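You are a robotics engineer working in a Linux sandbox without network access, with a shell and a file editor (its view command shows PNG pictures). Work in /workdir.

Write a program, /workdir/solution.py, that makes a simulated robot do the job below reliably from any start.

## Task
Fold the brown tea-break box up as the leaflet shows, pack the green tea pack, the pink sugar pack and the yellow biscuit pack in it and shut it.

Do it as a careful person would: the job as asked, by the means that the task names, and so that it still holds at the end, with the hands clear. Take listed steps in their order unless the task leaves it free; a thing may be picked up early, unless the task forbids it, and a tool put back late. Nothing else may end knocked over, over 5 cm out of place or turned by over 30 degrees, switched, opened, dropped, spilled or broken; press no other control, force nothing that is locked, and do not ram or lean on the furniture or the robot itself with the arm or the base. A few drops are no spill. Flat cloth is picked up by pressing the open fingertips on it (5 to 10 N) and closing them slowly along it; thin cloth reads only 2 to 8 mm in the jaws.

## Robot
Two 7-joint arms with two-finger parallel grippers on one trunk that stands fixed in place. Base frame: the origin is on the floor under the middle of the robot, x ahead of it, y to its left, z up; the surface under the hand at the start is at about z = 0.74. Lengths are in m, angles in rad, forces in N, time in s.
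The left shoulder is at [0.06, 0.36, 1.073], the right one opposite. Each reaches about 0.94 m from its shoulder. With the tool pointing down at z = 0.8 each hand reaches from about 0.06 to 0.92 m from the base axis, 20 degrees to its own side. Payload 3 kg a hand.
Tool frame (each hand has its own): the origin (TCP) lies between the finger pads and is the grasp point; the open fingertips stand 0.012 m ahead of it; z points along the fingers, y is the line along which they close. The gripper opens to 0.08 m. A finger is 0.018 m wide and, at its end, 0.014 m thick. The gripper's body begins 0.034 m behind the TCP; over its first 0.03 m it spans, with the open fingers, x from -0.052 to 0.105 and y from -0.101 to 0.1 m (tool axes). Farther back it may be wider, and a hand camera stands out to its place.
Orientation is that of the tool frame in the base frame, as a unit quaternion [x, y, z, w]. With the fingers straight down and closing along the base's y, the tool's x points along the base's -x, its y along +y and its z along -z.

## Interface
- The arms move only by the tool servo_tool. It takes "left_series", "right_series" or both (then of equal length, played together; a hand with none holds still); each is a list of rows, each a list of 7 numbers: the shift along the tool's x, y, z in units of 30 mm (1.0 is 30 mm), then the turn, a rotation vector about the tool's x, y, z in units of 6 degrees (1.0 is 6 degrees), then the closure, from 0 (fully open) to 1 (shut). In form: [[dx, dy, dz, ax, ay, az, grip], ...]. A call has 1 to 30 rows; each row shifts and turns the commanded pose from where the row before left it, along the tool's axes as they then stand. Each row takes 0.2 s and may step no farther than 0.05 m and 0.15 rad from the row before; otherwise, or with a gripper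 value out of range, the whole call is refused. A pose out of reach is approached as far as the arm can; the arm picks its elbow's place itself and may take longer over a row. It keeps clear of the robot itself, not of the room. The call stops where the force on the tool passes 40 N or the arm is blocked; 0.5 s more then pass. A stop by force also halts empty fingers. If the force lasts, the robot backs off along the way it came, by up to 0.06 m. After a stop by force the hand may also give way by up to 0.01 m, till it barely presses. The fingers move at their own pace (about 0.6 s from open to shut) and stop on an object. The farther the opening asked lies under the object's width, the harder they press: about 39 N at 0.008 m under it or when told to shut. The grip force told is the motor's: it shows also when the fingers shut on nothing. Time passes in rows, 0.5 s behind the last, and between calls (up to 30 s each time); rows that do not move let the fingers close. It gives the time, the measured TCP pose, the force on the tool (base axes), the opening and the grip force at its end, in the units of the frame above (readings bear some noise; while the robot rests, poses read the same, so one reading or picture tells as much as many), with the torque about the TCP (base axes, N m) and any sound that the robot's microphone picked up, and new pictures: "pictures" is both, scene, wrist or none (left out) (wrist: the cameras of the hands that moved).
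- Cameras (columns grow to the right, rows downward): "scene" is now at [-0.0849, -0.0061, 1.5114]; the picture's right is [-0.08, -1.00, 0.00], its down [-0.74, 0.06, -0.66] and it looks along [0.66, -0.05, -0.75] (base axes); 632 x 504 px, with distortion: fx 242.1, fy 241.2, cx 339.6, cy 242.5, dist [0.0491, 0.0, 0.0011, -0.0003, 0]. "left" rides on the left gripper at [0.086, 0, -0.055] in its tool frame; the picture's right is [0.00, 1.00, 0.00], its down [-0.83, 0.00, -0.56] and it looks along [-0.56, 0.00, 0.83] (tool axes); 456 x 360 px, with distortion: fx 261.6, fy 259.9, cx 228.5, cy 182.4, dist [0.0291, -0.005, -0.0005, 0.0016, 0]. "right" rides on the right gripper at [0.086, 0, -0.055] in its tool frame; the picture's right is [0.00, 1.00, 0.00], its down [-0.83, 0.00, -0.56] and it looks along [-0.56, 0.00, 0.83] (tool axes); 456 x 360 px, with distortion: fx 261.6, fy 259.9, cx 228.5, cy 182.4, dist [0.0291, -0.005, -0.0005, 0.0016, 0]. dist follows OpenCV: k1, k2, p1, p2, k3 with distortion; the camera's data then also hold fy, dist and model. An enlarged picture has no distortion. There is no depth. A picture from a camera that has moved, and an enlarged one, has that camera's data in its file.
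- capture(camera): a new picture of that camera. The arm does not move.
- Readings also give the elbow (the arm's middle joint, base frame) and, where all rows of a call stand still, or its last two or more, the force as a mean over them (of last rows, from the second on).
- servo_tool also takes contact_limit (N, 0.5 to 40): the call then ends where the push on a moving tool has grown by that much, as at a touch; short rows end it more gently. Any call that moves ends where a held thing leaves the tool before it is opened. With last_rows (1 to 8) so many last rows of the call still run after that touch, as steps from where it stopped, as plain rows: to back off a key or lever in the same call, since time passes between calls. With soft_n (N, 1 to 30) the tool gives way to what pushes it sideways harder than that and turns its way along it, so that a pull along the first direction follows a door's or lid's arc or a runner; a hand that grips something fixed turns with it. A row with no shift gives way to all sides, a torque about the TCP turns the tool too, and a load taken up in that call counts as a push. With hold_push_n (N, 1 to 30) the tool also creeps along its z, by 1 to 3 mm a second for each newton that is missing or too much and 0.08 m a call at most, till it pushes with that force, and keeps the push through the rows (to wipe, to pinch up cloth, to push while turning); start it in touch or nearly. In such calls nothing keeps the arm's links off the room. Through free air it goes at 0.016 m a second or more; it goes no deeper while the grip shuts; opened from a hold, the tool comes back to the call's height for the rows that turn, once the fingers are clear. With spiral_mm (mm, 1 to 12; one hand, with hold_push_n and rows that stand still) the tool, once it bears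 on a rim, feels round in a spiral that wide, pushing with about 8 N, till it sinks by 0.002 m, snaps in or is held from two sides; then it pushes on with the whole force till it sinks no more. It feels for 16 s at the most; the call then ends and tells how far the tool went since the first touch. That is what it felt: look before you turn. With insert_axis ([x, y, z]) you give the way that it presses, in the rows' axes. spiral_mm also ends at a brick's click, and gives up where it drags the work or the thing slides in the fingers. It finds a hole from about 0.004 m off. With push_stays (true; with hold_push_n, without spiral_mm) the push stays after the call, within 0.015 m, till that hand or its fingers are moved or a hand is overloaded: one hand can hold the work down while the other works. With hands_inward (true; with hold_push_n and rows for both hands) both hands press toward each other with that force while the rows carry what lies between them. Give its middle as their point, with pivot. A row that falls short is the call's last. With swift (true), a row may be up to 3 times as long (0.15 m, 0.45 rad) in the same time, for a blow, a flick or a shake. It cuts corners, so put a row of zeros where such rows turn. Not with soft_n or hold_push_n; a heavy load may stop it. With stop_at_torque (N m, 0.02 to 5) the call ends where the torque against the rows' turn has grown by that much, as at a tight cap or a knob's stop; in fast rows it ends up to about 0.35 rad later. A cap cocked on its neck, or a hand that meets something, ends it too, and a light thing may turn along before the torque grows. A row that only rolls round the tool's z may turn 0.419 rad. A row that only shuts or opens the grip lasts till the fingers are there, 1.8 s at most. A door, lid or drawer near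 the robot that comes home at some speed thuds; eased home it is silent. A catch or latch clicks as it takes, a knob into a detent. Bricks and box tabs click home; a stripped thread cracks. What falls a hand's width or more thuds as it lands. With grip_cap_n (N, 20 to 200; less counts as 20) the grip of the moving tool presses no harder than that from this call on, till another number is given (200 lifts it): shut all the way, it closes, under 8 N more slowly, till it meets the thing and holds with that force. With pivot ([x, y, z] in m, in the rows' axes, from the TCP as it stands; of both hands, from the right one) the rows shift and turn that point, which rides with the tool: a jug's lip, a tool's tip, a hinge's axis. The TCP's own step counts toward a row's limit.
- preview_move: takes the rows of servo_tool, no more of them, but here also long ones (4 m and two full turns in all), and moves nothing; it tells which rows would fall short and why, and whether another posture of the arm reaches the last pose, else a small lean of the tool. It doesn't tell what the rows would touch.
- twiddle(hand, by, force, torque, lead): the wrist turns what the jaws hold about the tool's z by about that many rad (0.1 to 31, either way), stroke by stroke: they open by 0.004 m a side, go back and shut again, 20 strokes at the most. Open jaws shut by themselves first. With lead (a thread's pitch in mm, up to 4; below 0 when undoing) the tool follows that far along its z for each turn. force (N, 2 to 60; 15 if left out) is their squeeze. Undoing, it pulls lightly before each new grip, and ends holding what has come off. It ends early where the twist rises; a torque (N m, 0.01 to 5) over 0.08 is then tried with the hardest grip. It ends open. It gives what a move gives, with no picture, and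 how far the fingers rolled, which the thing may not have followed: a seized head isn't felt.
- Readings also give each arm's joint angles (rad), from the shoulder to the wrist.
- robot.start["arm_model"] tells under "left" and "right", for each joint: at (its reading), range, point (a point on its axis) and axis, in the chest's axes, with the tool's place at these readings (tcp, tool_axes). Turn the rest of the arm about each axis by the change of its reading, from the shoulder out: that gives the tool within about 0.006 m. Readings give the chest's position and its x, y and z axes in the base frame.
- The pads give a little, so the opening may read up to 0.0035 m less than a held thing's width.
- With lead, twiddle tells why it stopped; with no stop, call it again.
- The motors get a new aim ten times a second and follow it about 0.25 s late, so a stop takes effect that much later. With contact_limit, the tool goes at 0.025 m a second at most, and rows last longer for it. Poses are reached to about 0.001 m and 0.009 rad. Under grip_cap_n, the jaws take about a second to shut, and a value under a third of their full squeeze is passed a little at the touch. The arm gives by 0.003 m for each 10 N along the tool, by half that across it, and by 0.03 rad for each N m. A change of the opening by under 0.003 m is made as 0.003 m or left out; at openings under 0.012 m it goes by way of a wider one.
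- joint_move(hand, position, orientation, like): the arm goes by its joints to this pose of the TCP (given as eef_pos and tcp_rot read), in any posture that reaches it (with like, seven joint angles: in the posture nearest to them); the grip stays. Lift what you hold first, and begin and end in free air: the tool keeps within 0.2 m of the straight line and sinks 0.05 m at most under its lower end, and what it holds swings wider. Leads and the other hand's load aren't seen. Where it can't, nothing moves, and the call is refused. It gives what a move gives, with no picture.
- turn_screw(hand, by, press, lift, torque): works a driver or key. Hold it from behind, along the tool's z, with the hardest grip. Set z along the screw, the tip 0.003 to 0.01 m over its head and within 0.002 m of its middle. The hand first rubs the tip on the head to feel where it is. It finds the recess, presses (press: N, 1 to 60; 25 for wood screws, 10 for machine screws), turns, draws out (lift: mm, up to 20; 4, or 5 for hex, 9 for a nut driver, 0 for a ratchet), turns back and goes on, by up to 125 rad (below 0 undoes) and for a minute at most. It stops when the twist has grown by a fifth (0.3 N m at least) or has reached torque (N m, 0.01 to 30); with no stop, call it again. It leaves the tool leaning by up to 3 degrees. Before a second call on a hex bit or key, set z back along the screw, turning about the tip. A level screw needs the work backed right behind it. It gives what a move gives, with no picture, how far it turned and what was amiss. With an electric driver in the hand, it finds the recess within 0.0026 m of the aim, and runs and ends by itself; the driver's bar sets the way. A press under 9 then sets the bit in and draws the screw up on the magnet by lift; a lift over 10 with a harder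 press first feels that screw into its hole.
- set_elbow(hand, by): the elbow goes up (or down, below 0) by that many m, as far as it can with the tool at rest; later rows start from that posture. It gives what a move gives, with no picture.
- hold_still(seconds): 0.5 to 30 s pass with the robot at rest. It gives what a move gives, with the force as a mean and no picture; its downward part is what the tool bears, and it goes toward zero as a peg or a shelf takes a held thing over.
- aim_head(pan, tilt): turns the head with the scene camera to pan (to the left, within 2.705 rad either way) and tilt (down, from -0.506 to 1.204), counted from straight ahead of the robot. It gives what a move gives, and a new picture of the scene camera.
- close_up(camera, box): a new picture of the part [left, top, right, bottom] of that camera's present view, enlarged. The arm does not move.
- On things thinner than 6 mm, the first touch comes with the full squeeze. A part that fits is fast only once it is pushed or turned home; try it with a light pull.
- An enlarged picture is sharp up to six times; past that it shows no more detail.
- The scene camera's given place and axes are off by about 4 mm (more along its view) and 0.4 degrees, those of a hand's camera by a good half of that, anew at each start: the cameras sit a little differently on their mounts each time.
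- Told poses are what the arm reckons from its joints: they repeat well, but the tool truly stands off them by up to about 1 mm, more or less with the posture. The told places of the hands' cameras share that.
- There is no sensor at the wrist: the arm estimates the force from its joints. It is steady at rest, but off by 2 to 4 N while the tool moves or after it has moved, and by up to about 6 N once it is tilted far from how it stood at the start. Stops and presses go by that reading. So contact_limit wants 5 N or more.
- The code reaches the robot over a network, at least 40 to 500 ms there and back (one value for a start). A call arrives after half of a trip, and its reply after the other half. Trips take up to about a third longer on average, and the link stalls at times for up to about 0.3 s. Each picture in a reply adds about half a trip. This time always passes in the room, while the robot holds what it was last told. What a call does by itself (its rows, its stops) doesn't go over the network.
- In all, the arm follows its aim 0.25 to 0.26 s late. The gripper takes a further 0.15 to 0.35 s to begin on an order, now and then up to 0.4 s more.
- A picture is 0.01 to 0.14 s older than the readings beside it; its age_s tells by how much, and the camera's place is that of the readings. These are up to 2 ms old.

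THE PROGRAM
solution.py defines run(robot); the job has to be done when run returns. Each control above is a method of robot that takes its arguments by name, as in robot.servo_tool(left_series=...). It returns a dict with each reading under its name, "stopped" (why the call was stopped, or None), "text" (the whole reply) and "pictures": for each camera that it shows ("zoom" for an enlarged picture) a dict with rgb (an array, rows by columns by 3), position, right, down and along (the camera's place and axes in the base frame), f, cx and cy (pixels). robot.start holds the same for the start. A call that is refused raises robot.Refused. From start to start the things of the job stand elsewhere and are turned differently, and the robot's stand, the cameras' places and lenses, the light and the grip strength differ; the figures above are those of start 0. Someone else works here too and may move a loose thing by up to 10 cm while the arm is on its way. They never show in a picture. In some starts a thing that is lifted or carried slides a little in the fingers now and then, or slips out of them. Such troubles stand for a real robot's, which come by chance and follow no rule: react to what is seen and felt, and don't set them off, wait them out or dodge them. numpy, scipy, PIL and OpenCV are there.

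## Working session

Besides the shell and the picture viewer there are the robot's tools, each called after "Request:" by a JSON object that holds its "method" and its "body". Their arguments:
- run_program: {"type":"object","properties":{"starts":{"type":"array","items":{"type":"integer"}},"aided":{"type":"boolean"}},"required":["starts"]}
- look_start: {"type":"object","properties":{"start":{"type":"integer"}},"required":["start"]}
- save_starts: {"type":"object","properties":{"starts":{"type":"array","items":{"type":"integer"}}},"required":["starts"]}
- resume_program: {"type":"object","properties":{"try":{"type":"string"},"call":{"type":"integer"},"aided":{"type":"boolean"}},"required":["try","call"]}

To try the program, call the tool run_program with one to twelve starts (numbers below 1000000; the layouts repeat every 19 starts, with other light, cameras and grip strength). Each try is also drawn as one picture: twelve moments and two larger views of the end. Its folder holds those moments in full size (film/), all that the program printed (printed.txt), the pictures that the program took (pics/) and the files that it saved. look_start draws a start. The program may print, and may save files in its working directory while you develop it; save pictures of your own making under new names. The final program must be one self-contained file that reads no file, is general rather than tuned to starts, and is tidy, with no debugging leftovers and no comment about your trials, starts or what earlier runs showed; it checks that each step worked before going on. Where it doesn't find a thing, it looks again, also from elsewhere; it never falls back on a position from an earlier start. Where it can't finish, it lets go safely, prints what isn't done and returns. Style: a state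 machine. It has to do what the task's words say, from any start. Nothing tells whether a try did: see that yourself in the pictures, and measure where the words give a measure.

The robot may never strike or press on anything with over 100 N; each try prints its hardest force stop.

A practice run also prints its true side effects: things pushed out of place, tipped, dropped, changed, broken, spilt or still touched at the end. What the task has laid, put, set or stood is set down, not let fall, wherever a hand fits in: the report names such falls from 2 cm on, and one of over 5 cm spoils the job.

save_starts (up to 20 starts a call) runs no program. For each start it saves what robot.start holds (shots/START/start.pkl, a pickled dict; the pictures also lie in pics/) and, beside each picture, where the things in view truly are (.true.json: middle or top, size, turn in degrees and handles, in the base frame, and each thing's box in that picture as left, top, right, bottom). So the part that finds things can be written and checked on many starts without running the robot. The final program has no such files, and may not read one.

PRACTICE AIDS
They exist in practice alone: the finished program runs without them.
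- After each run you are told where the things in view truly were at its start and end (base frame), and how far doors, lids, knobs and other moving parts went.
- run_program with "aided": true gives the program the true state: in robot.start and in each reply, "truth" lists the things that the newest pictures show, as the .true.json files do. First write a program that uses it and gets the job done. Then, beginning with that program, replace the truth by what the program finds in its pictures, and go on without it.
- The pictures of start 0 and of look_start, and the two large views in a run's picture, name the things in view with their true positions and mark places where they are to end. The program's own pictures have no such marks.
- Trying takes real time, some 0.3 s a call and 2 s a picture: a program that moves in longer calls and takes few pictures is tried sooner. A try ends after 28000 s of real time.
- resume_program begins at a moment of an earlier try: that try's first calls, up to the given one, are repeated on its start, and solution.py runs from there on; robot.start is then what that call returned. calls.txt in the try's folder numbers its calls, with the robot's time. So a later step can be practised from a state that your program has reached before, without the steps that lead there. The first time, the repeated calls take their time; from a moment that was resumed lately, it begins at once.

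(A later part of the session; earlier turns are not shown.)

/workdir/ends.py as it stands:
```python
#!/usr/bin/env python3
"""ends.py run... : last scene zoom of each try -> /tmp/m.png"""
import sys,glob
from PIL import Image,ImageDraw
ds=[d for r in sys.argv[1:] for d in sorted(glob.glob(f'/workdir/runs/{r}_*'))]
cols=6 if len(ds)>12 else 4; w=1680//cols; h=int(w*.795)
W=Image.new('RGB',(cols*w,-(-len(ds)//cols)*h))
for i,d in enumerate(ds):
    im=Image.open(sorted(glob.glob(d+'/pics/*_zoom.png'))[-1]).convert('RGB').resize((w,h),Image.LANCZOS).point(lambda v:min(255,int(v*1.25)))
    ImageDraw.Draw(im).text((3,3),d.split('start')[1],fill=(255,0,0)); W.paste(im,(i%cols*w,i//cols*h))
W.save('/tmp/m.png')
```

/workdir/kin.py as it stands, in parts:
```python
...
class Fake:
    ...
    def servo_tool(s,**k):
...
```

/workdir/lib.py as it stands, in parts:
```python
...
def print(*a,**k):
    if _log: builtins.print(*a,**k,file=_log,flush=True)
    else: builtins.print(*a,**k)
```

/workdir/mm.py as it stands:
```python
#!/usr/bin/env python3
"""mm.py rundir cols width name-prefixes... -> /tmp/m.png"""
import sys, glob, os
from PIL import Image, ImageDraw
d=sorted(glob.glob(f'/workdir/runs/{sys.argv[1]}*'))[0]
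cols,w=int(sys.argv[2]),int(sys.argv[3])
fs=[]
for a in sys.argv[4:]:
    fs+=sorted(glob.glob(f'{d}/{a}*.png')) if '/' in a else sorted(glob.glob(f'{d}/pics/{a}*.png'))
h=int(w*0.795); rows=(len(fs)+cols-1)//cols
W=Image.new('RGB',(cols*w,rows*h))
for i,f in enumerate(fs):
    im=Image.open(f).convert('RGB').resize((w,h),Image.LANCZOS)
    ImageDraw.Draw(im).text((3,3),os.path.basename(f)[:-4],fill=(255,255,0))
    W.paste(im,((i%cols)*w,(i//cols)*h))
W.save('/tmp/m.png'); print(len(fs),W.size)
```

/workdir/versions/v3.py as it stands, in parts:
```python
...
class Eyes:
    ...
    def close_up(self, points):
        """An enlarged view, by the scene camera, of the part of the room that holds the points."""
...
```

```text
truly, at the end (base frame, m): brown tea-break box middle [0.525, 0.002, 0.741], turned -91.0 degrees; thumb nut middle [0.575, 0.52, 0.747], turned -90.0 degrees; cup sign middle [0.666, 0.515, 0.795], turned -90.0 degrees; thumb nut middle [0.575, 0.6, 0.747], turned -90.0 degrees; brown tea-break box left wall top middle [0.526, 0.102, 0.805], turned to 81.5 degrees (shut 90.0, open 0.0); brown tea-break box right wall top middle [0.523, -0.099, 0.805], turned to 84.7 degrees (shut 90.0, open 0.0); brown tea-break box left outer wall middle [0.526, 0.105, 0.773], turned to 89.6 degrees (shut 90.0, open 0.0); brown tea-break box right outer wall middle [0.523, -0.102, 0.773], turned to 89.6 degrees (shut 90.0, open 0.0); brown tea-break box left inner wall middle [0.526, 0.098, 0.775], turned to 97.8 degrees (shut 90.0, open 0.0); brown tea-break box left lid wing middle [0.527, 0.094, 0.779], turned to 89.1 degrees (shut 90.0, open 0.0); brown tea-break box right inner wall middle [0.523, -0.095, 0.774], turned to 94.6 degrees (shut 90.0, open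 0.0); brown tea-break box right lid wing middle [0.524, -0.091, 0.779], turned to 89.1 degrees (shut 90.0, open 0.0); strainer middle [0.665, 0.615, 0.752], turned -90.0 degrees; brown tea-break box lid middle [0.525, 0.002, 0.802], turned to 91.5 degrees (shut 90.0, open 0.0); brown tea-break box front wall middle [0.465, 0.002, 0.773], turned to 89.2 degrees (shut 90.0, open 0.0); brown tea-break box tuck flap middle [0.468, 0.002, 0.772], turned to 88.1 degrees (shut 90.0, open 0.0)
truly, parts that move: brown tea-break box left inner wall turns from 90 (shut) to 0 (open) degrees: 0 at the start, 0 to 110.1 on the way, 97.8 at the end; brown tea-break box left wall top turns from 90 (shut) to 0 (open) degrees: 0 at the start, -0.6 to 98.3 on the way, 81.5 at the end; brown tea-break box left back ear turns from 90 (shut) to 0 (open) degrees: 0 at the start, -69.7 to 144.4 on the way, 89.5 at the end; brown tea-break box left outer wall turns from 90 (shut) to 0 (open) degrees: -0 at the start, -1.4 to 90.4 on the way, 89.6 at the end; brown tea-break box right lid wing turns from 90 (shut) to 0 (open) degrees: 0 at the start, 0 to 142.7 on the way, 89.1 at the end; brown tea-break box left lid wing turns from 90 (shut) to 0 (open) degrees: 0 at the start, 0 to 142.2 on the way, 89.1 at the end; brown tea-break box left front ear turns from 90 (shut) to 0 (open) degrees: -0 at the start, -0 to 153.2 on the way, 89.5 at the end; brown tea-break box right back ear turns from 90 (shut) to 0 (open) degrees: 0 at the start, -69.7 to 149.7 on the way, 89.5 at the end
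The box is folded, packed and shut.

start 162: the program ran to its end; ended at 815 s after 402 calls; force stops 0; side effects: none; picture: runs/115_start162/film.png
truly, at the start (base frame, m): brown tea-break box middle [0.559, -0.005, 0.741], turned -91.0 degrees; green tea pack middle [0.782, 0.238, 0.749], turned -105.0 degrees; brown tea-break box inside top [0.563, -0.005, 0.743], turned -91.0 degrees; pink sugar pack middle [0.757, -0.319, 0.748], turned -133.0 degrees; yellow biscuit pack middle [0.626, -0.339, 0.749], turned -69.0 degrees; brown tea-break box left inner wall middle [0.564, 0.199, 0.741], turned to 0.0 degrees (shut 90.0, open 0.0); brown tea-break box left wall top middle [0.563, 0.165, 0.741], turned to 0.0 degrees (shut 90.0, open 0.0); brown tea-break box left back ear middle [0.651, 0.119, 0.741], turned to 0.0 degrees (shut 90.0, open 0.0); brown tea-break box left outer wall middle [0.562, 0.13, 0.741], turned to -0.0 degrees (shut 90.0, open 0.0); brown tea-break box left lid wing middle [0.742, 0.106, 0.741], turned to 0.0 degrees (shut 90.0, open 0.0); brown tea-break box left front ear middle [0.473, 0.124, 0.741], turned to -0.0 degrees (shut 90.0, open 0.0); brown tea-break box right inner wall middle [0.554, -0.209, 0.741], turned to 0.0 degrees (shut 90.0, open 0.0); brown tea-break box right wall top middle [0.554, -0.175, 0.741], turned to 0.0 degrees (shut 90.0, open 0.0); brown tea-break box right front ear middle [0.466, -0.129, 0.741], turned to -0.0 degrees (shut 90.0, open 0.0); brown tea-break box right outer wall middle [0.555, -0.14, 0.741], turned to -0.0 degrees (shut 90.0, open 0.0); brown tea-break box back wall middle [0.649, -0.007, 0.741], turned to -0.0 degrees (shut 90.0, open 0.0)
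truly, at the end (base frame, m): brown tea-break box middle [0.522, 0.0, 0.741], turned -91.0 degrees; thumb nut middle [0.675, 0.52, 0.747], turned -90.0 degrees; brown tea-break box right wall top middle [0.521, -0.1, 0.805], turned to 81.8 degrees (shut 90.0, open 0.0); brown tea-break box left wall top middle [0.524, 0.1, 0.805], turned to 81.5 degrees (shut 90.0, open 0.0); brown tea-break box left front ear middle [0.49, 0.1, 0.772], turned to 89.5 degrees (shut 90.0, open 0.0); brown tea-break box right outer wall middle [0.521, -0.104, 0.773], turned to 89.6 degrees (shut 90.0, open 0.0); brown tea-break box left outer wall middle [0.524, 0.103, 0.773], turned to 89.6 degrees (shut 90.0, open 0.0); brown tea-break box right inner wall middle [0.521, -0.097, 0.774], turned to 97.5 degrees (shut 90.0, open 0.0); brown tea-break box left inner wall middle [0.523, 0.096, 0.775], turned to 97.8 degrees (shut 90.0, open 0.0); brown tea-break box right lid wing middle [0.522, -0.093, 0.779], turned to 89.1 degrees (shut 90.0, open 0.0); brown tea-break box left lid wing middle [0.524, 0.092, 0.779], turned to 89.1 degrees (shut 90.0, open 0.0); thumb nut middle [0.675, 0.6, 0.747], turned -90.0 degrees; brown tea-break box lid middle [0.523, 0.0, 0.802], turned to 91.5 degrees (shut 90.0, open 0.0)
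truly, parts that move: brown tea-break box left inner wall turns from 90 (shut) to 0 (open) degrees: 0 at the start, -0.2 to 109.4 on the way, 97.8 at the end; brown tea-break box left wall top turns from 90 (shut) to 0 (open) degrees: 0 at the start, -0.6 to 99 on the way, 81.5 at the end; brown tea-break box left back ear turns from 90 (shut) to 0 (open) degrees: 0 at the start, -72.8 to 145.5 on the way, 89.5 at the end; brown tea-break box left outer wall turns from 90 (shut) to 0 (open) degrees: -0 at the start, -1.2 to 90.3 on the way, 89.6 at the end; brown tea-break box left lid wing turns from 90 (shut) to 0 (open) degrees: 0 at the start, 0 to 142 on the way, 89.1 at the end; brown tea-break box left front ear turns from 90 (shut) to 0 (open) degrees: -0 at the start, -0 to 154.9 on the way, 89.5 at the end; brown tea-break box right inner wall turns from 90 (shut) to 0 (open) degrees: 0 at the start, 0 to 109.5 on the way, 97.5 at the end; brown tea-break box right wall top turns from 90 (shut) to 0 (open) degrees: 0 at the start, 0 to 98.1 on the way, 81.8 at the end
The box is folded, packed and shut.
```

```bash
cd /workdir
./ends.py 115; ls runs/115_start151/pics | grep png | tr '\n' ' '; sed -n 55,90p runs/115_start151/calls.txt | tr '\n' ';'
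```

```text
000_left.png 000_right.png 000_scene.png 004_zoom.png 005_zoom.png 008_left.png 009_right.png 012_left.png 013_right.png 018_zoom.png 019_zoom.png 023_zoom.png 024_left.png 026_right.png 078_zoom.png 079_zoom.png 083_zoom.png 084_left.png 098_zoom.png 099_zoom.png 100_zoom.png 101_zoom.png 102_zoom.png 104_zoom.png 105_zoom.png 106_zoom.png 107_zoom.png 108_zoom.png 55 86.9 s servo_tool;56 94.7 s hold_still;57 96.8 s servo_tool;58 97.7 s servo_tool;59 100.8 s servo_tool;60 102.4 s servo_tool;61 105.1 s joint_move;62 105.4 s close_up;63 106.5 s close_up;64 107.4 s preview_move;65 111.3 s servo_tool;66 111.6 s close_up;67 112.0 s capture;68 113.8 s servo_tool;69 116.4 s servo_tool;70 117.4 s servo_tool;71 118.9 s servo_tool;72 120.4 s servo_tool;73 121.6 s servo_tool;74 122.6 s servo_tool;75 125.4 s servo_tool;76 127.0 s servo_tool;77 129.3 s joint_move;78 129.5 s close_up;79 130.6 s close_up;80 131.7 s close_up;81 132.7 s close_up;82 134.0 s close_up;83 135.0 s close_up;84 136.1 s close_up;85 137.2 s close_up;86 138.3 s close_up;87 139.5 s close_up;
```

View /tmp/m.png

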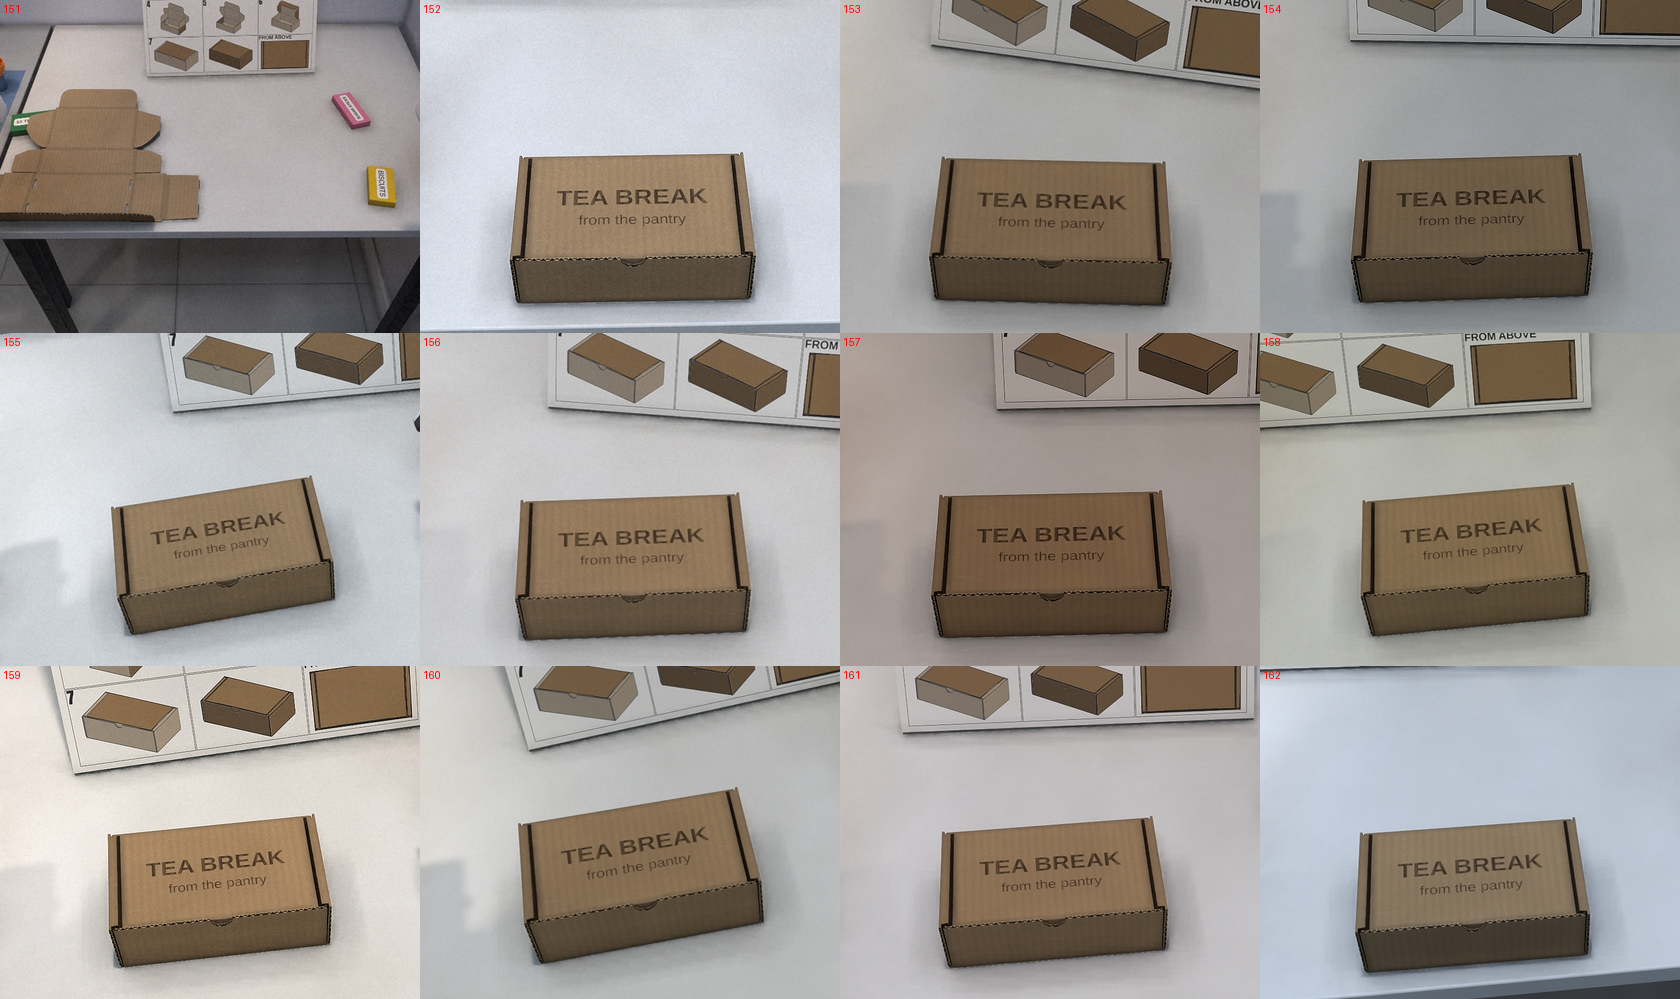

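View /workdir/runs/115_start151/film.png

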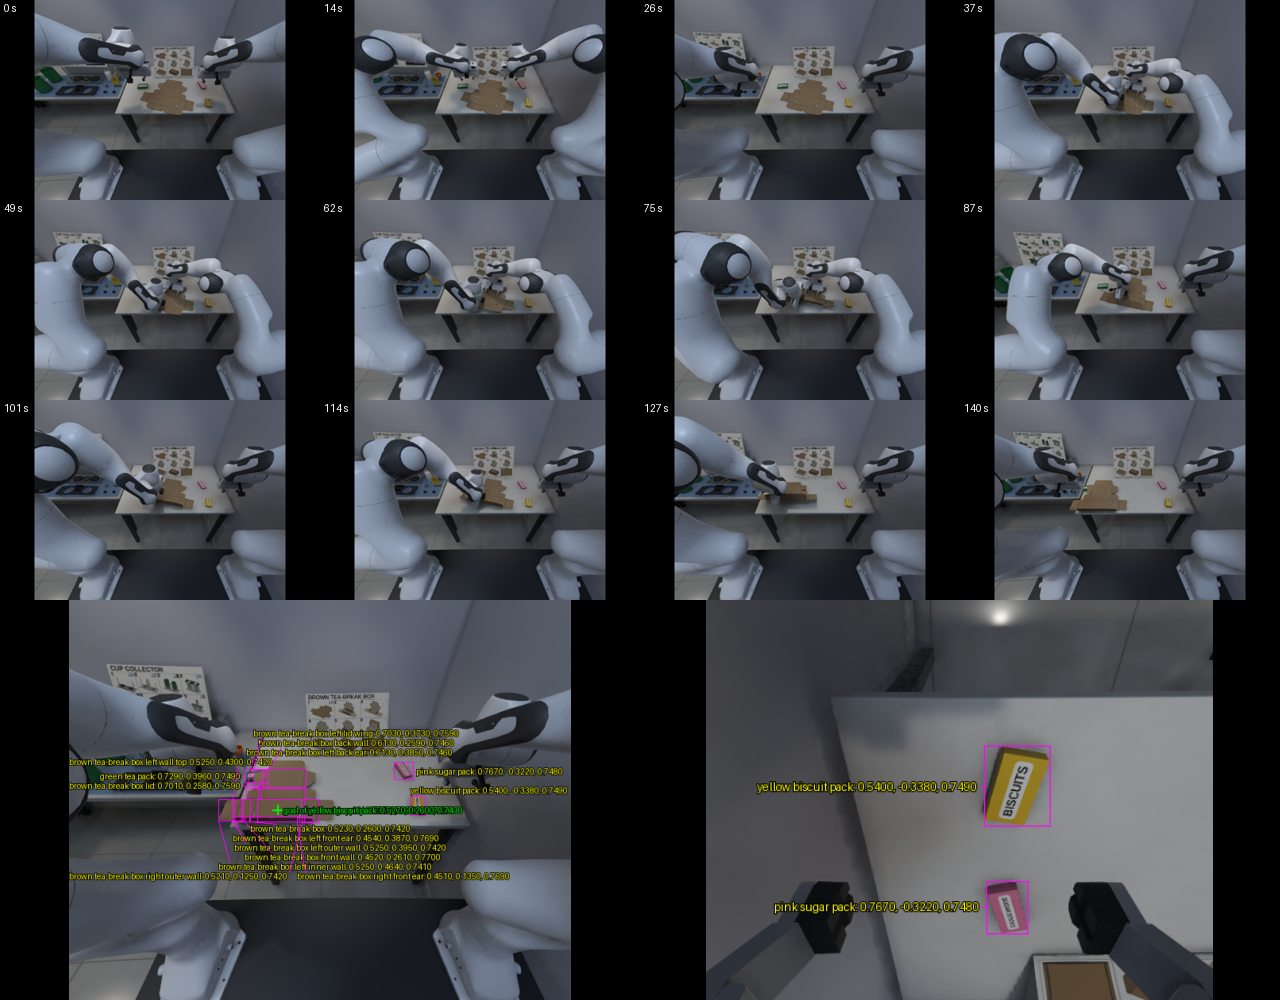

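```bash
cd /workdir && ls runs/115_start151/film; cat > solution.py <<'E'
def run(robot):
    s=robot.start
    for k in s:
        if k.startswith('left') and 'joint' not in k or k in('t','stopped','heard','text'): print(k,str(s[k])[:300])
    robot.close_up(camera='scene',box=[150,130,430,350]); robot.capture(camera='left')
E
```

```text
00_0s.png
01_14s.png
02_26s.png
03_37s.png
04_49s.png
05_62s.png
06_75s.png
07_87s.png
08_101s.png
09_114s.png
10_127s.png
11_140s.png
```

Request:
{"method": "resume_program", "body": {"try": "115_start151", "call": 75}}

```text
start 151: the program ran to its end; ended at 126 s after 2 calls; force stops 0; side effects: tea mailer front is still touched; picture: runs/116_start151/film.png
truly, at the start (base frame, m): brown tea-break box middle [0.567, 0.023, 0.741], turned -106.0 degrees; green tea pack middle [0.753, 0.263, 0.749], turned -86.0 degrees; brown tea-break box inside top [0.571, 0.022, 0.743], turned -106.0 degrees; pink sugar pack middle [0.767, -0.322, 0.748], turned 16.0 degrees; yellow biscuit pack middle [0.54, -0.338, 0.749], turned 170.0 degrees; brown tea-break box right inner wall middle [0.512, -0.174, 0.741], turned to 0.0 degrees (shut 90.0, open 0.0); brown tea-break box right wall top middle [0.521, -0.141, 0.741], turned to 0.0 degrees (shut 90.0, open 0.0); brown tea-break box right outer wall middle [0.53, -0.107, 0.741], turned to -0.0 degrees (shut 90.0, open 0.0); brown tea-break box left front ear middle [0.515, 0.169, 0.741], turned to -0.0 degrees (shut 90.0, open 0.0); brown tea-break box right back ear middle [0.619, -0.123, 0.741], turned to 0.0 degrees (shut 90.0, open 0.0); brown tea-break box right front ear middle [0.447, -0.074, 0.741], turned to -0.0 degrees (shut 90.0, open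 0.0); brown tea-break box left wall top middle [0.613, 0.187, 0.741], turned to 0.0 degrees (shut 90.0, open 0.0); brown tea-break box left outer wall middle [0.603, 0.153, 0.741], turned to -0.0 degrees (shut 90.0, open 0.0); brown tea-break box left inner wall middle [0.622, 0.22, 0.741], turned to 0.0 degrees (shut 90.0, open 0.0); brown tea-break box right lid wing middle [0.709, -0.137, 0.741], turned to 0.0 degrees (shut 90.0, open 0.0); brown tea-break box front wall middle [0.48, 0.047, 0.741], turned to 0.0 degrees (shut 90.0, open 0.0)
truly, at the end (base frame, m): brown tea-break box middle [0.539, 0.0, 0.826], turned -90.0 degrees; green tea pack middle [0.753, 0.263, 0.749], turned -86.0 degrees; brown tea-break box inside top [0.543, 0.0, 0.826], turned -90.0 degrees; pink sugar pack middle [0.767, -0.322, 0.748], turned 16.0 degrees; yellow biscuit pack middle [0.54, -0.338, 0.749], turned 170.0 degrees; brown tea-break box front wall middle [0.488, 0.0, 0.883], turned to 68.3 degrees (shut 90.0, open 0.0); brown tea-break box left front ear middle [0.488, 0.127, 0.882], turned to 0.0 degrees (shut 90.0, open 0.0); brown tea-break box left outer wall middle [0.539, 0.135, 0.827], turned to 0.2 degrees (shut 90.0, open 0.0); brown tea-break box left wall top middle [0.539, 0.17, 0.827], turned to -0.0 degrees (shut 90.0, open 0.0); brown tea-break box right front ear middle [0.488, -0.126, 0.882], turned to 0.0 degrees (shut 90.0, open 0.0); brown tea-break box left inner wall middle [0.539, 0.204, 0.827], turned to -0.0 degrees (shut 90.0, open 0.0); brown tea-break box back wall middle [0.622, 0.0, 0.792], turned to 10.6 degrees (shut 90.0, open 0.0); brown tea-break box left back ear middle [0.621, 0.126, 0.793], turned to 0.1 degrees (shut 90.0, open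 0.0); brown tea-break box right outer wall middle [0.539, -0.135, 0.826], turned to 0.0 degrees (shut 90.0, open 0.0); brown tea-break box right wall top middle [0.538, -0.17, 0.826], turned to -0.0 degrees (shut 90.0, open 0.0); brown tea-break box right back ear middle [0.621, -0.126, 0.793], turned to 0.1 degrees (shut 90.0, open 0.0)
truly, parts that move: brown tea-break box right inner wall turns from 90 (shut) to 0 (open) degrees: 0 at the start, 0 to 0 on the way, -0 at the end; brown tea-break box right wall top turns from 90 (shut) to 0 (open) degrees: 0 at the start, 0 to 0 on the way, -0 at the end; brown tea-break box right outer wall turns from 90 (shut) to 0 (open) degrees: -0 at the start, -0 to 2.6 on the way, 0 at the end; brown tea-break box left front ear turns from 90 (shut) to 0 (open) degrees: -0 at the start, -0 to -0 on the way, 0 at the end; brown tea-break box right back ear turns from 90 (shut) to 0 (open) degrees: 0 at the start, 0 to 0.1 on the way, 0.1 at the end; brown tea-break box right front ear turns from 90 (shut) to 0 (open) degrees: -0 at the start, -0 to -0 on the way, 0 at the end; brown tea-break box left wall top turns from 90 (shut) to 0 (open) degrees: 0 at the start, 0 to 0 on the way, -0 at the end; brown tea-break box left outer wall turns from 90 (shut) to 0 (open) degrees: -0 at the start, -0 to 2.4 on the way, 0.2 at the end
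stopped None
text t: 125.4
left_eef_pos: [0.4704, 0.0452, 0.8981]
left_tcp_rot: [0.708, 0.707, 0.0, 0.0]
left_wrist_force: [-0.3, -0.9, 0.0]
left_wrist_torque: [-0.07, 0.04, 0.0]
left_finger_gap: 0.0403
left_grip_force: 0.1
left_joint angles: [0.098, 0.213, 0.548, 2.334, -0.187, 0.634, -0.785]
left_elbow: [0.1911, 0.
t 125.4
left_eef_pos [0.4704, 0.0452, 0.8981]
left_tcp_rot [0.708, 0.707, 0.0, 0.0]
left_wrist_force [-0.3, -0.9, 0.0]
left_wrist_torque [-0.07, 0.04, 0.0]
left_finger_gap 0.0403
left_grip_force 0.1
left_elbow [0.1911, 0.3038, 1.3668]
```

```bash
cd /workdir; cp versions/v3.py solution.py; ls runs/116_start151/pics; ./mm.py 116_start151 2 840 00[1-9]
```

```text
096_zoom.json
096_zoom.png
097_left.json
097_left.pngTraceback (most recent call last):
    fh = fp.fileno()
         ^^^^^^^^^
AttributeError: '_idat' object has no attribute 'fileno'

During handling of the above exception, another exception occurred:

Traceback (most recent call last):
  File "/workdir/./mm.py", line 16, in <module>
    W.save('/tmp/m.png'); print(len(fs),W.size)
    ~~~~~~^^^^^^^^^^^^^^
ValueError: cannot write empty image
```

View /tmp/m.png

```bash
cd /workdir && ./mm.py 116_start151 2 840 096 097
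```

```text
2 (1680, 667)
```

View /tmp/m.png

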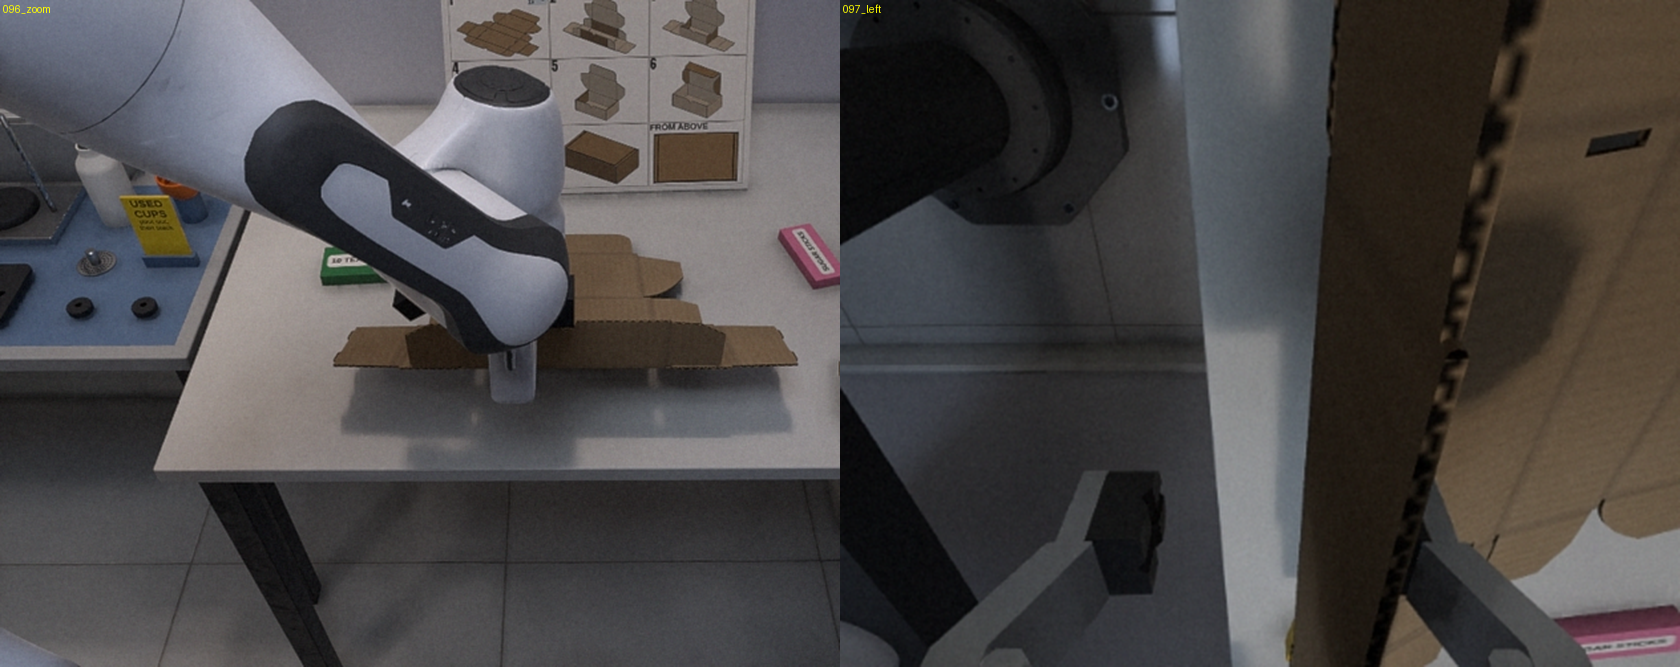

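```bash
cd /workdir && cat > solution.py <<'E'
def run(robot):
    def show(r,tag):
        print(tag,r['t'],r['left_eef_pos'],r['left_finger_gap'],r['left_wrist_force'],r['stopped'])
        c=robot.capture(camera='left')
        print('   ',[(t['name'][20:],round(t['centre'][2],4),t.get('now',t.get('tilt'))) for t in c.get('truth',[]) if t['name'][20:] in('','front wall')])
    show(robot.start,'start')
    show(robot.servo_tool(left_series=[[0,0,0,0,0,0,.5]]*4),'open')
    for i in range(4):
        show(robot.servo_tool(left_series=[[0,0,-.33,0,0,0,.5]]),'up')
E
```

```text
(no output)
```

Request:
{"method": "resume_program", "body": {"try": "115_start151", "call": 74, "aided": true}}

```text
start 151: the program ran to its end; ended at 131 s after 11 calls; force stops 0; side effects: tea mailer front is still touched; picture: runs/117_start151/film.png
truly, at the start (base frame, m): brown tea-break box middle [0.567, 0.023, 0.741], turned -106.0 degrees; green tea pack middle [0.753, 0.263, 0.749], turned -86.0 degrees; brown tea-break box inside top [0.571, 0.022, 0.743], turned -106.0 degrees; pink sugar pack middle [0.767, -0.322, 0.748], turned 16.0 degrees; yellow biscuit pack middle [0.54, -0.338, 0.749], turned 170.0 degrees; brown tea-break box right inner wall middle [0.512, -0.174, 0.741], turned to 0.0 degrees (shut 90.0, open 0.0); brown tea-break box right wall top middle [0.521, -0.141, 0.741], turned to 0.0 degrees (shut 90.0, open 0.0); brown tea-break box right outer wall middle [0.53, -0.107, 0.741], turned to -0.0 degrees (shut 90.0, open 0.0); brown tea-break box left front ear middle [0.515, 0.169, 0.741], turned to -0.0 degrees (shut 90.0, open 0.0); brown tea-break box right back ear middle [0.619, -0.123, 0.741], turned to 0.0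 degrees (shut 90.0, open 0.0); brown tea-break box right front ear middle [0.447, -0.074, 0.741], turned to -0.0 degrees (shut 90.0, open 0.0); brown tea-break box left wall top middle [0.613, 0.187, 0.741], turned to 0.0 degrees (shut 90.0, open 0.0); brown tea-break box left outer wall middle [0.603, 0.153, 0.741], turned to -0.0 degrees (shut 90.0, open 0.0); brown tea-break box left inner wall middle [0.622, 0.22, 0.741], turned to 0.0 degrees (shut 90.0, open 0.0); brown tea-break box right lid wing middle [0.709, -0.137, 0.741], turned to 0.0 degrees (shut 90.0, open 0.0); brown tea-break box front wall middle [0.48, 0.047, 0.741], turned to 0.0 degrees (shut 90.0, open 0.0)
truly, at the end (base frame, m): brown tea-break box middle [0.545, 0.0, 0.767], turned -90.0 degrees; brown tea-break box inside top [0.55, 0.0, 0.767], turned -90.0 degrees; pink sugar pack middle [0.767, -0.322, 0.748], turned 16.0 degrees; yellow biscuit pack middle [0.54, -0.338, 0.749], turned 170.0 degrees; brown tea-break box front wall middle [0.489, 0.001, 0.813], turned to 77.3 degrees (shut 90.0, open 0.0); brown tea-break box left front ear middle [0.489, 0.127, 0.811], turned to 0.0 degrees (shut 90.0, open 0.0); brown tea-break box left outer wall middle [0.546, 0.135, 0.767], turned to 0.2 degrees (shut 90.0, open 0.0); brown tea-break box left wall top middle [0.546, 0.17, 0.767], turned to -0.0 degrees (shut 90.0, open 0.0); brown tea-break box right front ear middle [0.489, -0.126, 0.811], turned to 0.0 degrees (shut 90.0, open 0.0); brown tea-break box back wall middle [0.634, 0.0, 0.751], turned to 10.8 degrees (shut 90.0, open 0.0); brown tea-break box left inner wall middle [0.546, 0.205, 0.767], turned to -0.0 degrees (shut 90.0, open 0.0); brown tea-break box right outer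 wall middle [0.545, -0.135, 0.767], turned to 0.1 degrees (shut 90.0, open 0.0); brown tea-break box right wall top middle [0.545, -0.169, 0.767], turned to -0.0 degrees (shut 90.0, open 0.0); brown tea-break box right back ear middle [0.632, -0.126, 0.751], turned to 0.1 degrees (shut 90.0, open 0.0); brown tea-break box right inner wall middle [0.545, -0.204, 0.767], turned to -0.0 degrees (shut 90.0, open 0.0); brown tea-break box lid middle [0.723, 0.0, 0.746], turned to 0.9 degrees (shut 90.0, open 0.0)
truly, parts that move: brown tea-break box right inner wall turns from 90 (shut) to 0 (open) degrees: 0 at the start, 0 to 0 on the way, -0 at the end; brown tea-break box right wall top turns from 90 (shut) to 0 (open) degrees: 0 at the start, 0 to 0 on the way, -0 at the end; brown tea-break box right outer wall turns from 90 (shut) to 0 (open) degrees: -0 at the start, -0 to 2.6 on the way, 0.1 at the end; brown tea-break box left front ear turns from 90 (shut) to 0 (open) degrees: -0 at the start, -0 to -0 on the way, 0 at the end; brown tea-break box right back ear turns from 90 (shut) to 0 (open) degrees: 0 at the start, 0 to 0.1 on the way, 0.1 at the end; brown tea-break box right front ear turns from 90 (shut) to 0 (open) degrees: -0 at the start, -0 to -0 on the way, 0 at the end; brown tea-break box left wall top turns from 90 (shut) to 0 (open) degrees: 0 at the start, 0 to 0 on the way, -0 at the end; brown tea-break box left outer wall turns from 90 (shut) to 0 (open) degrees: -0 at the start, -0 to 2.4 on the way, 0.2 at the end
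start 122.6 [0.4703, 0.0453, 0.7879] 0.0024 [-0.7, -0.8, 0.4] None
    [('', 0.742, 0), ('', 0.749, 0), ('', 0.748, 0), ('', 0.749, 0), ('front wall', 0.773, 90.2)]
open 125.0 [0.4703, 0.0452, 0.7884] 0.0403 [-0.9, -1.4, 1.0] None
    [('', 0.742, 0), ('', 0.749, 0), ('', 0.748, 0), ('', 0.749, 0), ('front wall', 0.774, 91.0)]
up 126.3 [0.4705, 0.0454, 0.7982] 0.0403 [0.0, -1.4, 0.0] None
    [('', 0.747, 5), ('', 0.749, 0), ('', 0.748, 0), ('', 0.749, 0), ('front wall', 0.783, 86.1)]
up 127.8 [0.4705, 0.045, 0.8077] 0.0403 [0.1, -0.8, -1.4] None
    [('', 0.752, 10), ('', 0.749, 0), ('', 0.748, 0), ('', 0.749, 0), ('front wall', 0.793, 81.7)]
up 129.1 [0.4705, 0.0452, 0.8172] 0.0403 [-0.3, -0.3, -1.4] None
    [('', 0.759, 12), ('', 0.749, 0), ('', 0.748, 0), ('', 0.749, 0), ('front wall', 0.802, 79.1)]
up 130.4 [0.4705, 0.0454, 0.8271] 0.0403 [-0.3, -0.8, -0.6] None
    [('', 0.767, 14), ('', 0.749, 0), ('', 0.748, 0), ('', 0.749, 0), ('front wall', 0.812, 77.3)]
```

```bash
cd /workdir && cp versions/v3.py solution.py; ./mm.py 117_start151 3 560 09 10
```

```text
6 (1680, 890)
```

View /tmp/m.png

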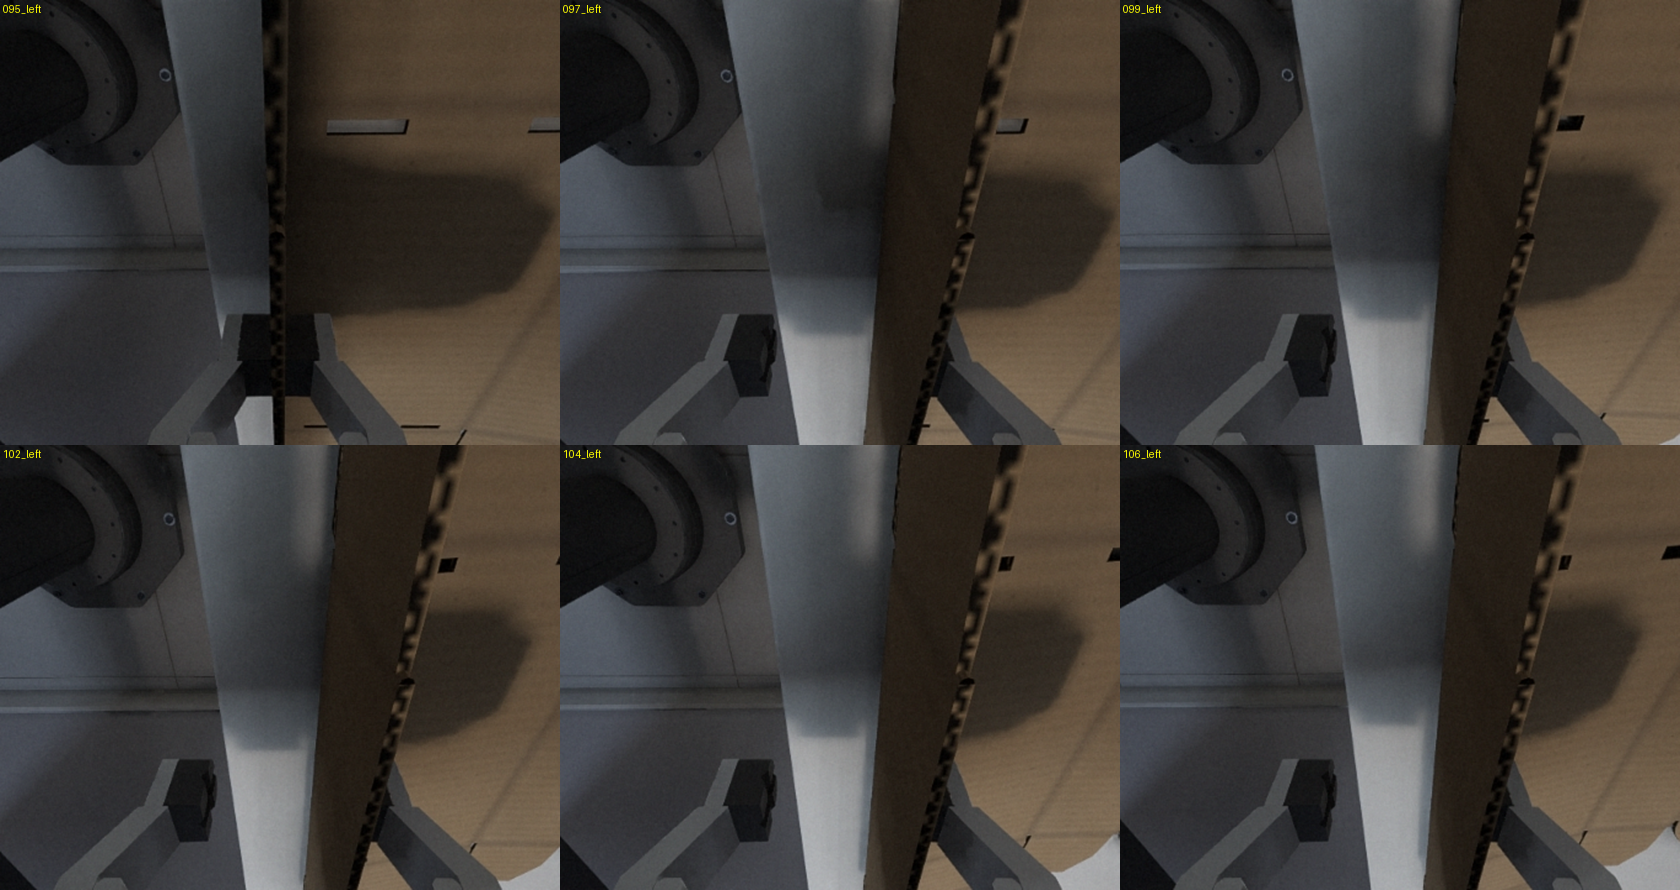

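```bash
cd /workdir && cat > solution.py <<'E'
def run(robot):
    def show(r,tag):
        c=robot.capture(camera='left')
        print(tag,r['left_eef_pos'],r['left_finger_gap'],r['left_wrist_force'],r['stopped'],[(round(t['centre'][0],4),round(t['centre'][2],4),t.get('now',t.get('tilt'))) for t in c.get('truth',[]) if t['name'] in('brown tea-break box','brown tea-break box front wall')])
    show(robot.servo_tool(left_series=[[0,0,0,0,0,0,.5]]*4),'open')
    for i in range(4):
        show(robot.servo_tool(left_series=[[0,0,2/30,0,0,0,.5]]),'down')
    for i in range(3):
        show(robot.servo_tool(left_series=[[0,0,-.33,0,0,0,.5]]),'up')
E
```

```text
(no output)
```

Request:
{"method": "resume_program", "body": {"try": "115_start151", "call": 74, "aided": true}}

```text
start 151: the program ran to its end; ended at 134 s after 16 calls; force stops 0; side effects: none; picture: runs/118_start151/film.png
truly, at the start (base frame, m): brown tea-break box middle [0.567, 0.023, 0.741], turned -106.0 degrees; green tea pack middle [0.753, 0.263, 0.749], turned -86.0 degrees; brown tea-break box inside top [0.571, 0.022, 0.743], turned -106.0 degrees; pink sugar pack middle [0.767, -0.322, 0.748], turned 16.0 degrees; yellow biscuit pack middle [0.54, -0.338, 0.749], turned 170.0 degrees; brown tea-break box right inner wall middle [0.512, -0.174, 0.741], turned to 0.0 degrees (shut 90.0, open 0.0); brown tea-break box right wall top middle [0.521, -0.141, 0.741], turned to 0.0 degrees (shut 90.0, open 0.0); brown tea-break box right outer wall middle [0.53, -0.107, 0.741], turned to -0.0 degrees (shut 90.0, open 0.0); brown tea-break box left front ear middle [0.515, 0.169, 0.741], turned to -0.0 degrees (shut 90.0, open 0.0); brown tea-break box right back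 ear middle [0.619, -0.123, 0.741], turned to 0.0 degrees (shut 90.0, open 0.0); brown tea-break box right front ear middle [0.447, -0.074, 0.741], turned to -0.0 degrees (shut 90.0, open 0.0); brown tea-break box left wall top middle [0.613, 0.187, 0.741], turned to 0.0 degrees (shut 90.0, open 0.0); brown tea-break box left outer wall middle [0.603, 0.153, 0.741], turned to -0.0 degrees (shut 90.0, open 0.0); brown tea-break box left inner wall middle [0.622, 0.22, 0.741], turned to 0.0 degrees (shut 90.0, open 0.0); brown tea-break box right lid wing middle [0.709, -0.137, 0.741], turned to 0.0 degrees (shut 90.0, open 0.0); brown tea-break box front wall middle [0.48, 0.047, 0.741], turned to 0.0 degrees (shut 90.0, open 0.0)
truly, at the end (base frame, m): brown tea-break box middle [0.549, 0.0, 0.748], turned -90.0 degrees; brown tea-break box inside top [0.553, 0.0, 0.749], turned -90.0 degrees; pink sugar pack middle [0.767, -0.322, 0.748], turned 16.0 degrees; yellow biscuit pack middle [0.54, -0.338, 0.749], turned 170.0 degrees; brown tea-break box front wall middle [0.483, 0.0, 0.785], turned to 70.0 degrees (shut 90.0, open 0.0); brown tea-break box left front ear middle [0.484, 0.127, 0.784], turned to 0.0 degrees (shut 90.0, open 0.0); brown tea-break box left outer wall middle [0.549, 0.135, 0.748], turned to 0.2 degrees (shut 90.0, open 0.0); brown tea-break box left wall top middle [0.549, 0.17, 0.749], turned to -0.0 degrees (shut 90.0, open 0.0); brown tea-break box right front ear middle [0.483, -0.126, 0.784], turned to 0.0 degrees (shut 90.0, open 0.0); brown tea-break box back wall middle [0.639, 0.0, 0.742], turned to 7.1 degrees (shut 90.0, open 0.0); brown tea-break box left inner wall middle [0.55, 0.204, 0.749], turned to -0.0 degrees (shut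 90.0, open 0.0); brown tea-break box right outer wall middle [0.548, -0.135, 0.748], turned to 0.0 degrees (shut 90.0, open 0.0); brown tea-break box right wall top middle [0.548, -0.17, 0.748], turned to -0.0 degrees (shut 90.0, open 0.0); brown tea-break box right back ear middle [0.637, -0.126, 0.742], turned to 0.1 degrees (shut 90.0, open 0.0); brown tea-break box right inner wall middle [0.548, -0.204, 0.748], turned to -0.0 degrees (shut 90.0, open 0.0); brown tea-break box lid middle [0.728, 0.0, 0.742], turned to -0.9 degrees (shut 90.0, open 0.0)
truly, parts that move: brown tea-break box right inner wall turns from 90 (shut) to 0 (open) degrees: 0 at the start, 0 to 0 on the way, -0 at the end; brown tea-break box right wall top turns from 90 (shut) to 0 (open) degrees: 0 at the start, 0 to 0 on the way, -0 at the end; brown tea-break box right outer wall turns from 90 (shut) to 0 (open) degrees: -0 at the start, -0 to 0.2 on the way, 0 at the end; brown tea-break box left front ear turns from 90 (shut) to 0 (open) degrees: -0 at the start, -0 to -0 on the way, 0 at the end; brown tea-break box right back ear turns from 90 (shut) to 0 (open) degrees: 0 at the start, 0 to 0.1 on the way, 0.1 at the end; brown tea-break box right front ear turns from 90 (shut) to 0 (open) degrees: -0 at the start, -0 to -0 on the way, 0 at the end; brown tea-break box left wall top turns from 90 (shut) to 0 (open) degrees: 0 at the start, 0 to 0 on the way, -0 at the end; brown tea-break box left outer wall turns from 90 (shut) to 0 (open) degrees: -0 at the start, -0 to 0.4 on the way, 0.2 at the end
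open [0.4703, 0.0452, 0.7884] 0.0403 [-1.2, -0.9, 0.2] None [(0.547, 0.742, 0), (0.489, 0.774, 91.0)]
down [0.4709, 0.0454, 0.7875] 0.0403 [-1.8, -0.1, 4.6] None [(0.547, 0.741, 0), (0.489, 0.773, 91.8)]
down [0.4719, 0.0452, 0.7873] 0.0403 [-2.2, 0.2, 7.4] None [(0.547, 0.741, 0), (0.49, 0.773, 92.6)]
down [0.4725, 0.0451, 0.7873] 0.0403 [-1.6, 0.6, 11.7] None [(0.547, 0.741, 0), (0.49, 0.773, 93.5)]
down [0.473, 0.0451, 0.7871] 0.0403 [-1.0, 1.6, 15.9] None [(0.547, 0.741, 0), (0.49, 0.773, 94.1)]
up [0.4709, 0.0453, 0.7896] 0.0403 [0.0, -0.6, -0.2] None [(0.549, 0.748, 7), (0.483, 0.785, 70.1)]
up [0.4712, 0.0454, 0.7996] 0.0403 [-0.6, -1.3, -0.3] None [(0.549, 0.748, 7), (0.483, 0.785, 70.0)]
up [0.4704, 0.0452, 0.8092] 0.0403 [-0.2, -0.6, 0.0] None [(0.549, 0.748, 7), (0.483, 0.785, 70.0)]
```

```bash
cd /workdir && cat > solution.py <<'E'
def run(robot):
    def show(r,tag):
        c=robot.capture(camera='left')
        print(tag,r['left_eef_pos'],r['left_finger_gap'],r['left_wrist_force'],r['stopped'],[(round(t['centre'][0],4),round(t['centre'][2],4),t.get('now',t.get('tilt'))) for t in c.get('truth',[]) if t['name'] in('brown tea-break box','brown tea-break box front wall')])
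    show(robot.servo_tool(left_series=[[0,0,0,0,0,0,.5]]*4+[[0,0,4/30,0,0,0,.5]]*2),'open+dip')
    for i in range(2):
        show(robot.servo_tool(left_series=[[0,0,-8/30,0,0,0,.5]]*1+[[0,0,0,0,0,0,.5]]+[[0,0,4/30,0,0,0,.5]]*2),'up+dip')
    show(robot.servo_tool(left_series=[[0,0,-1,0,0,0,.5]]*2),'up')
E
```

```text
(no output)
```

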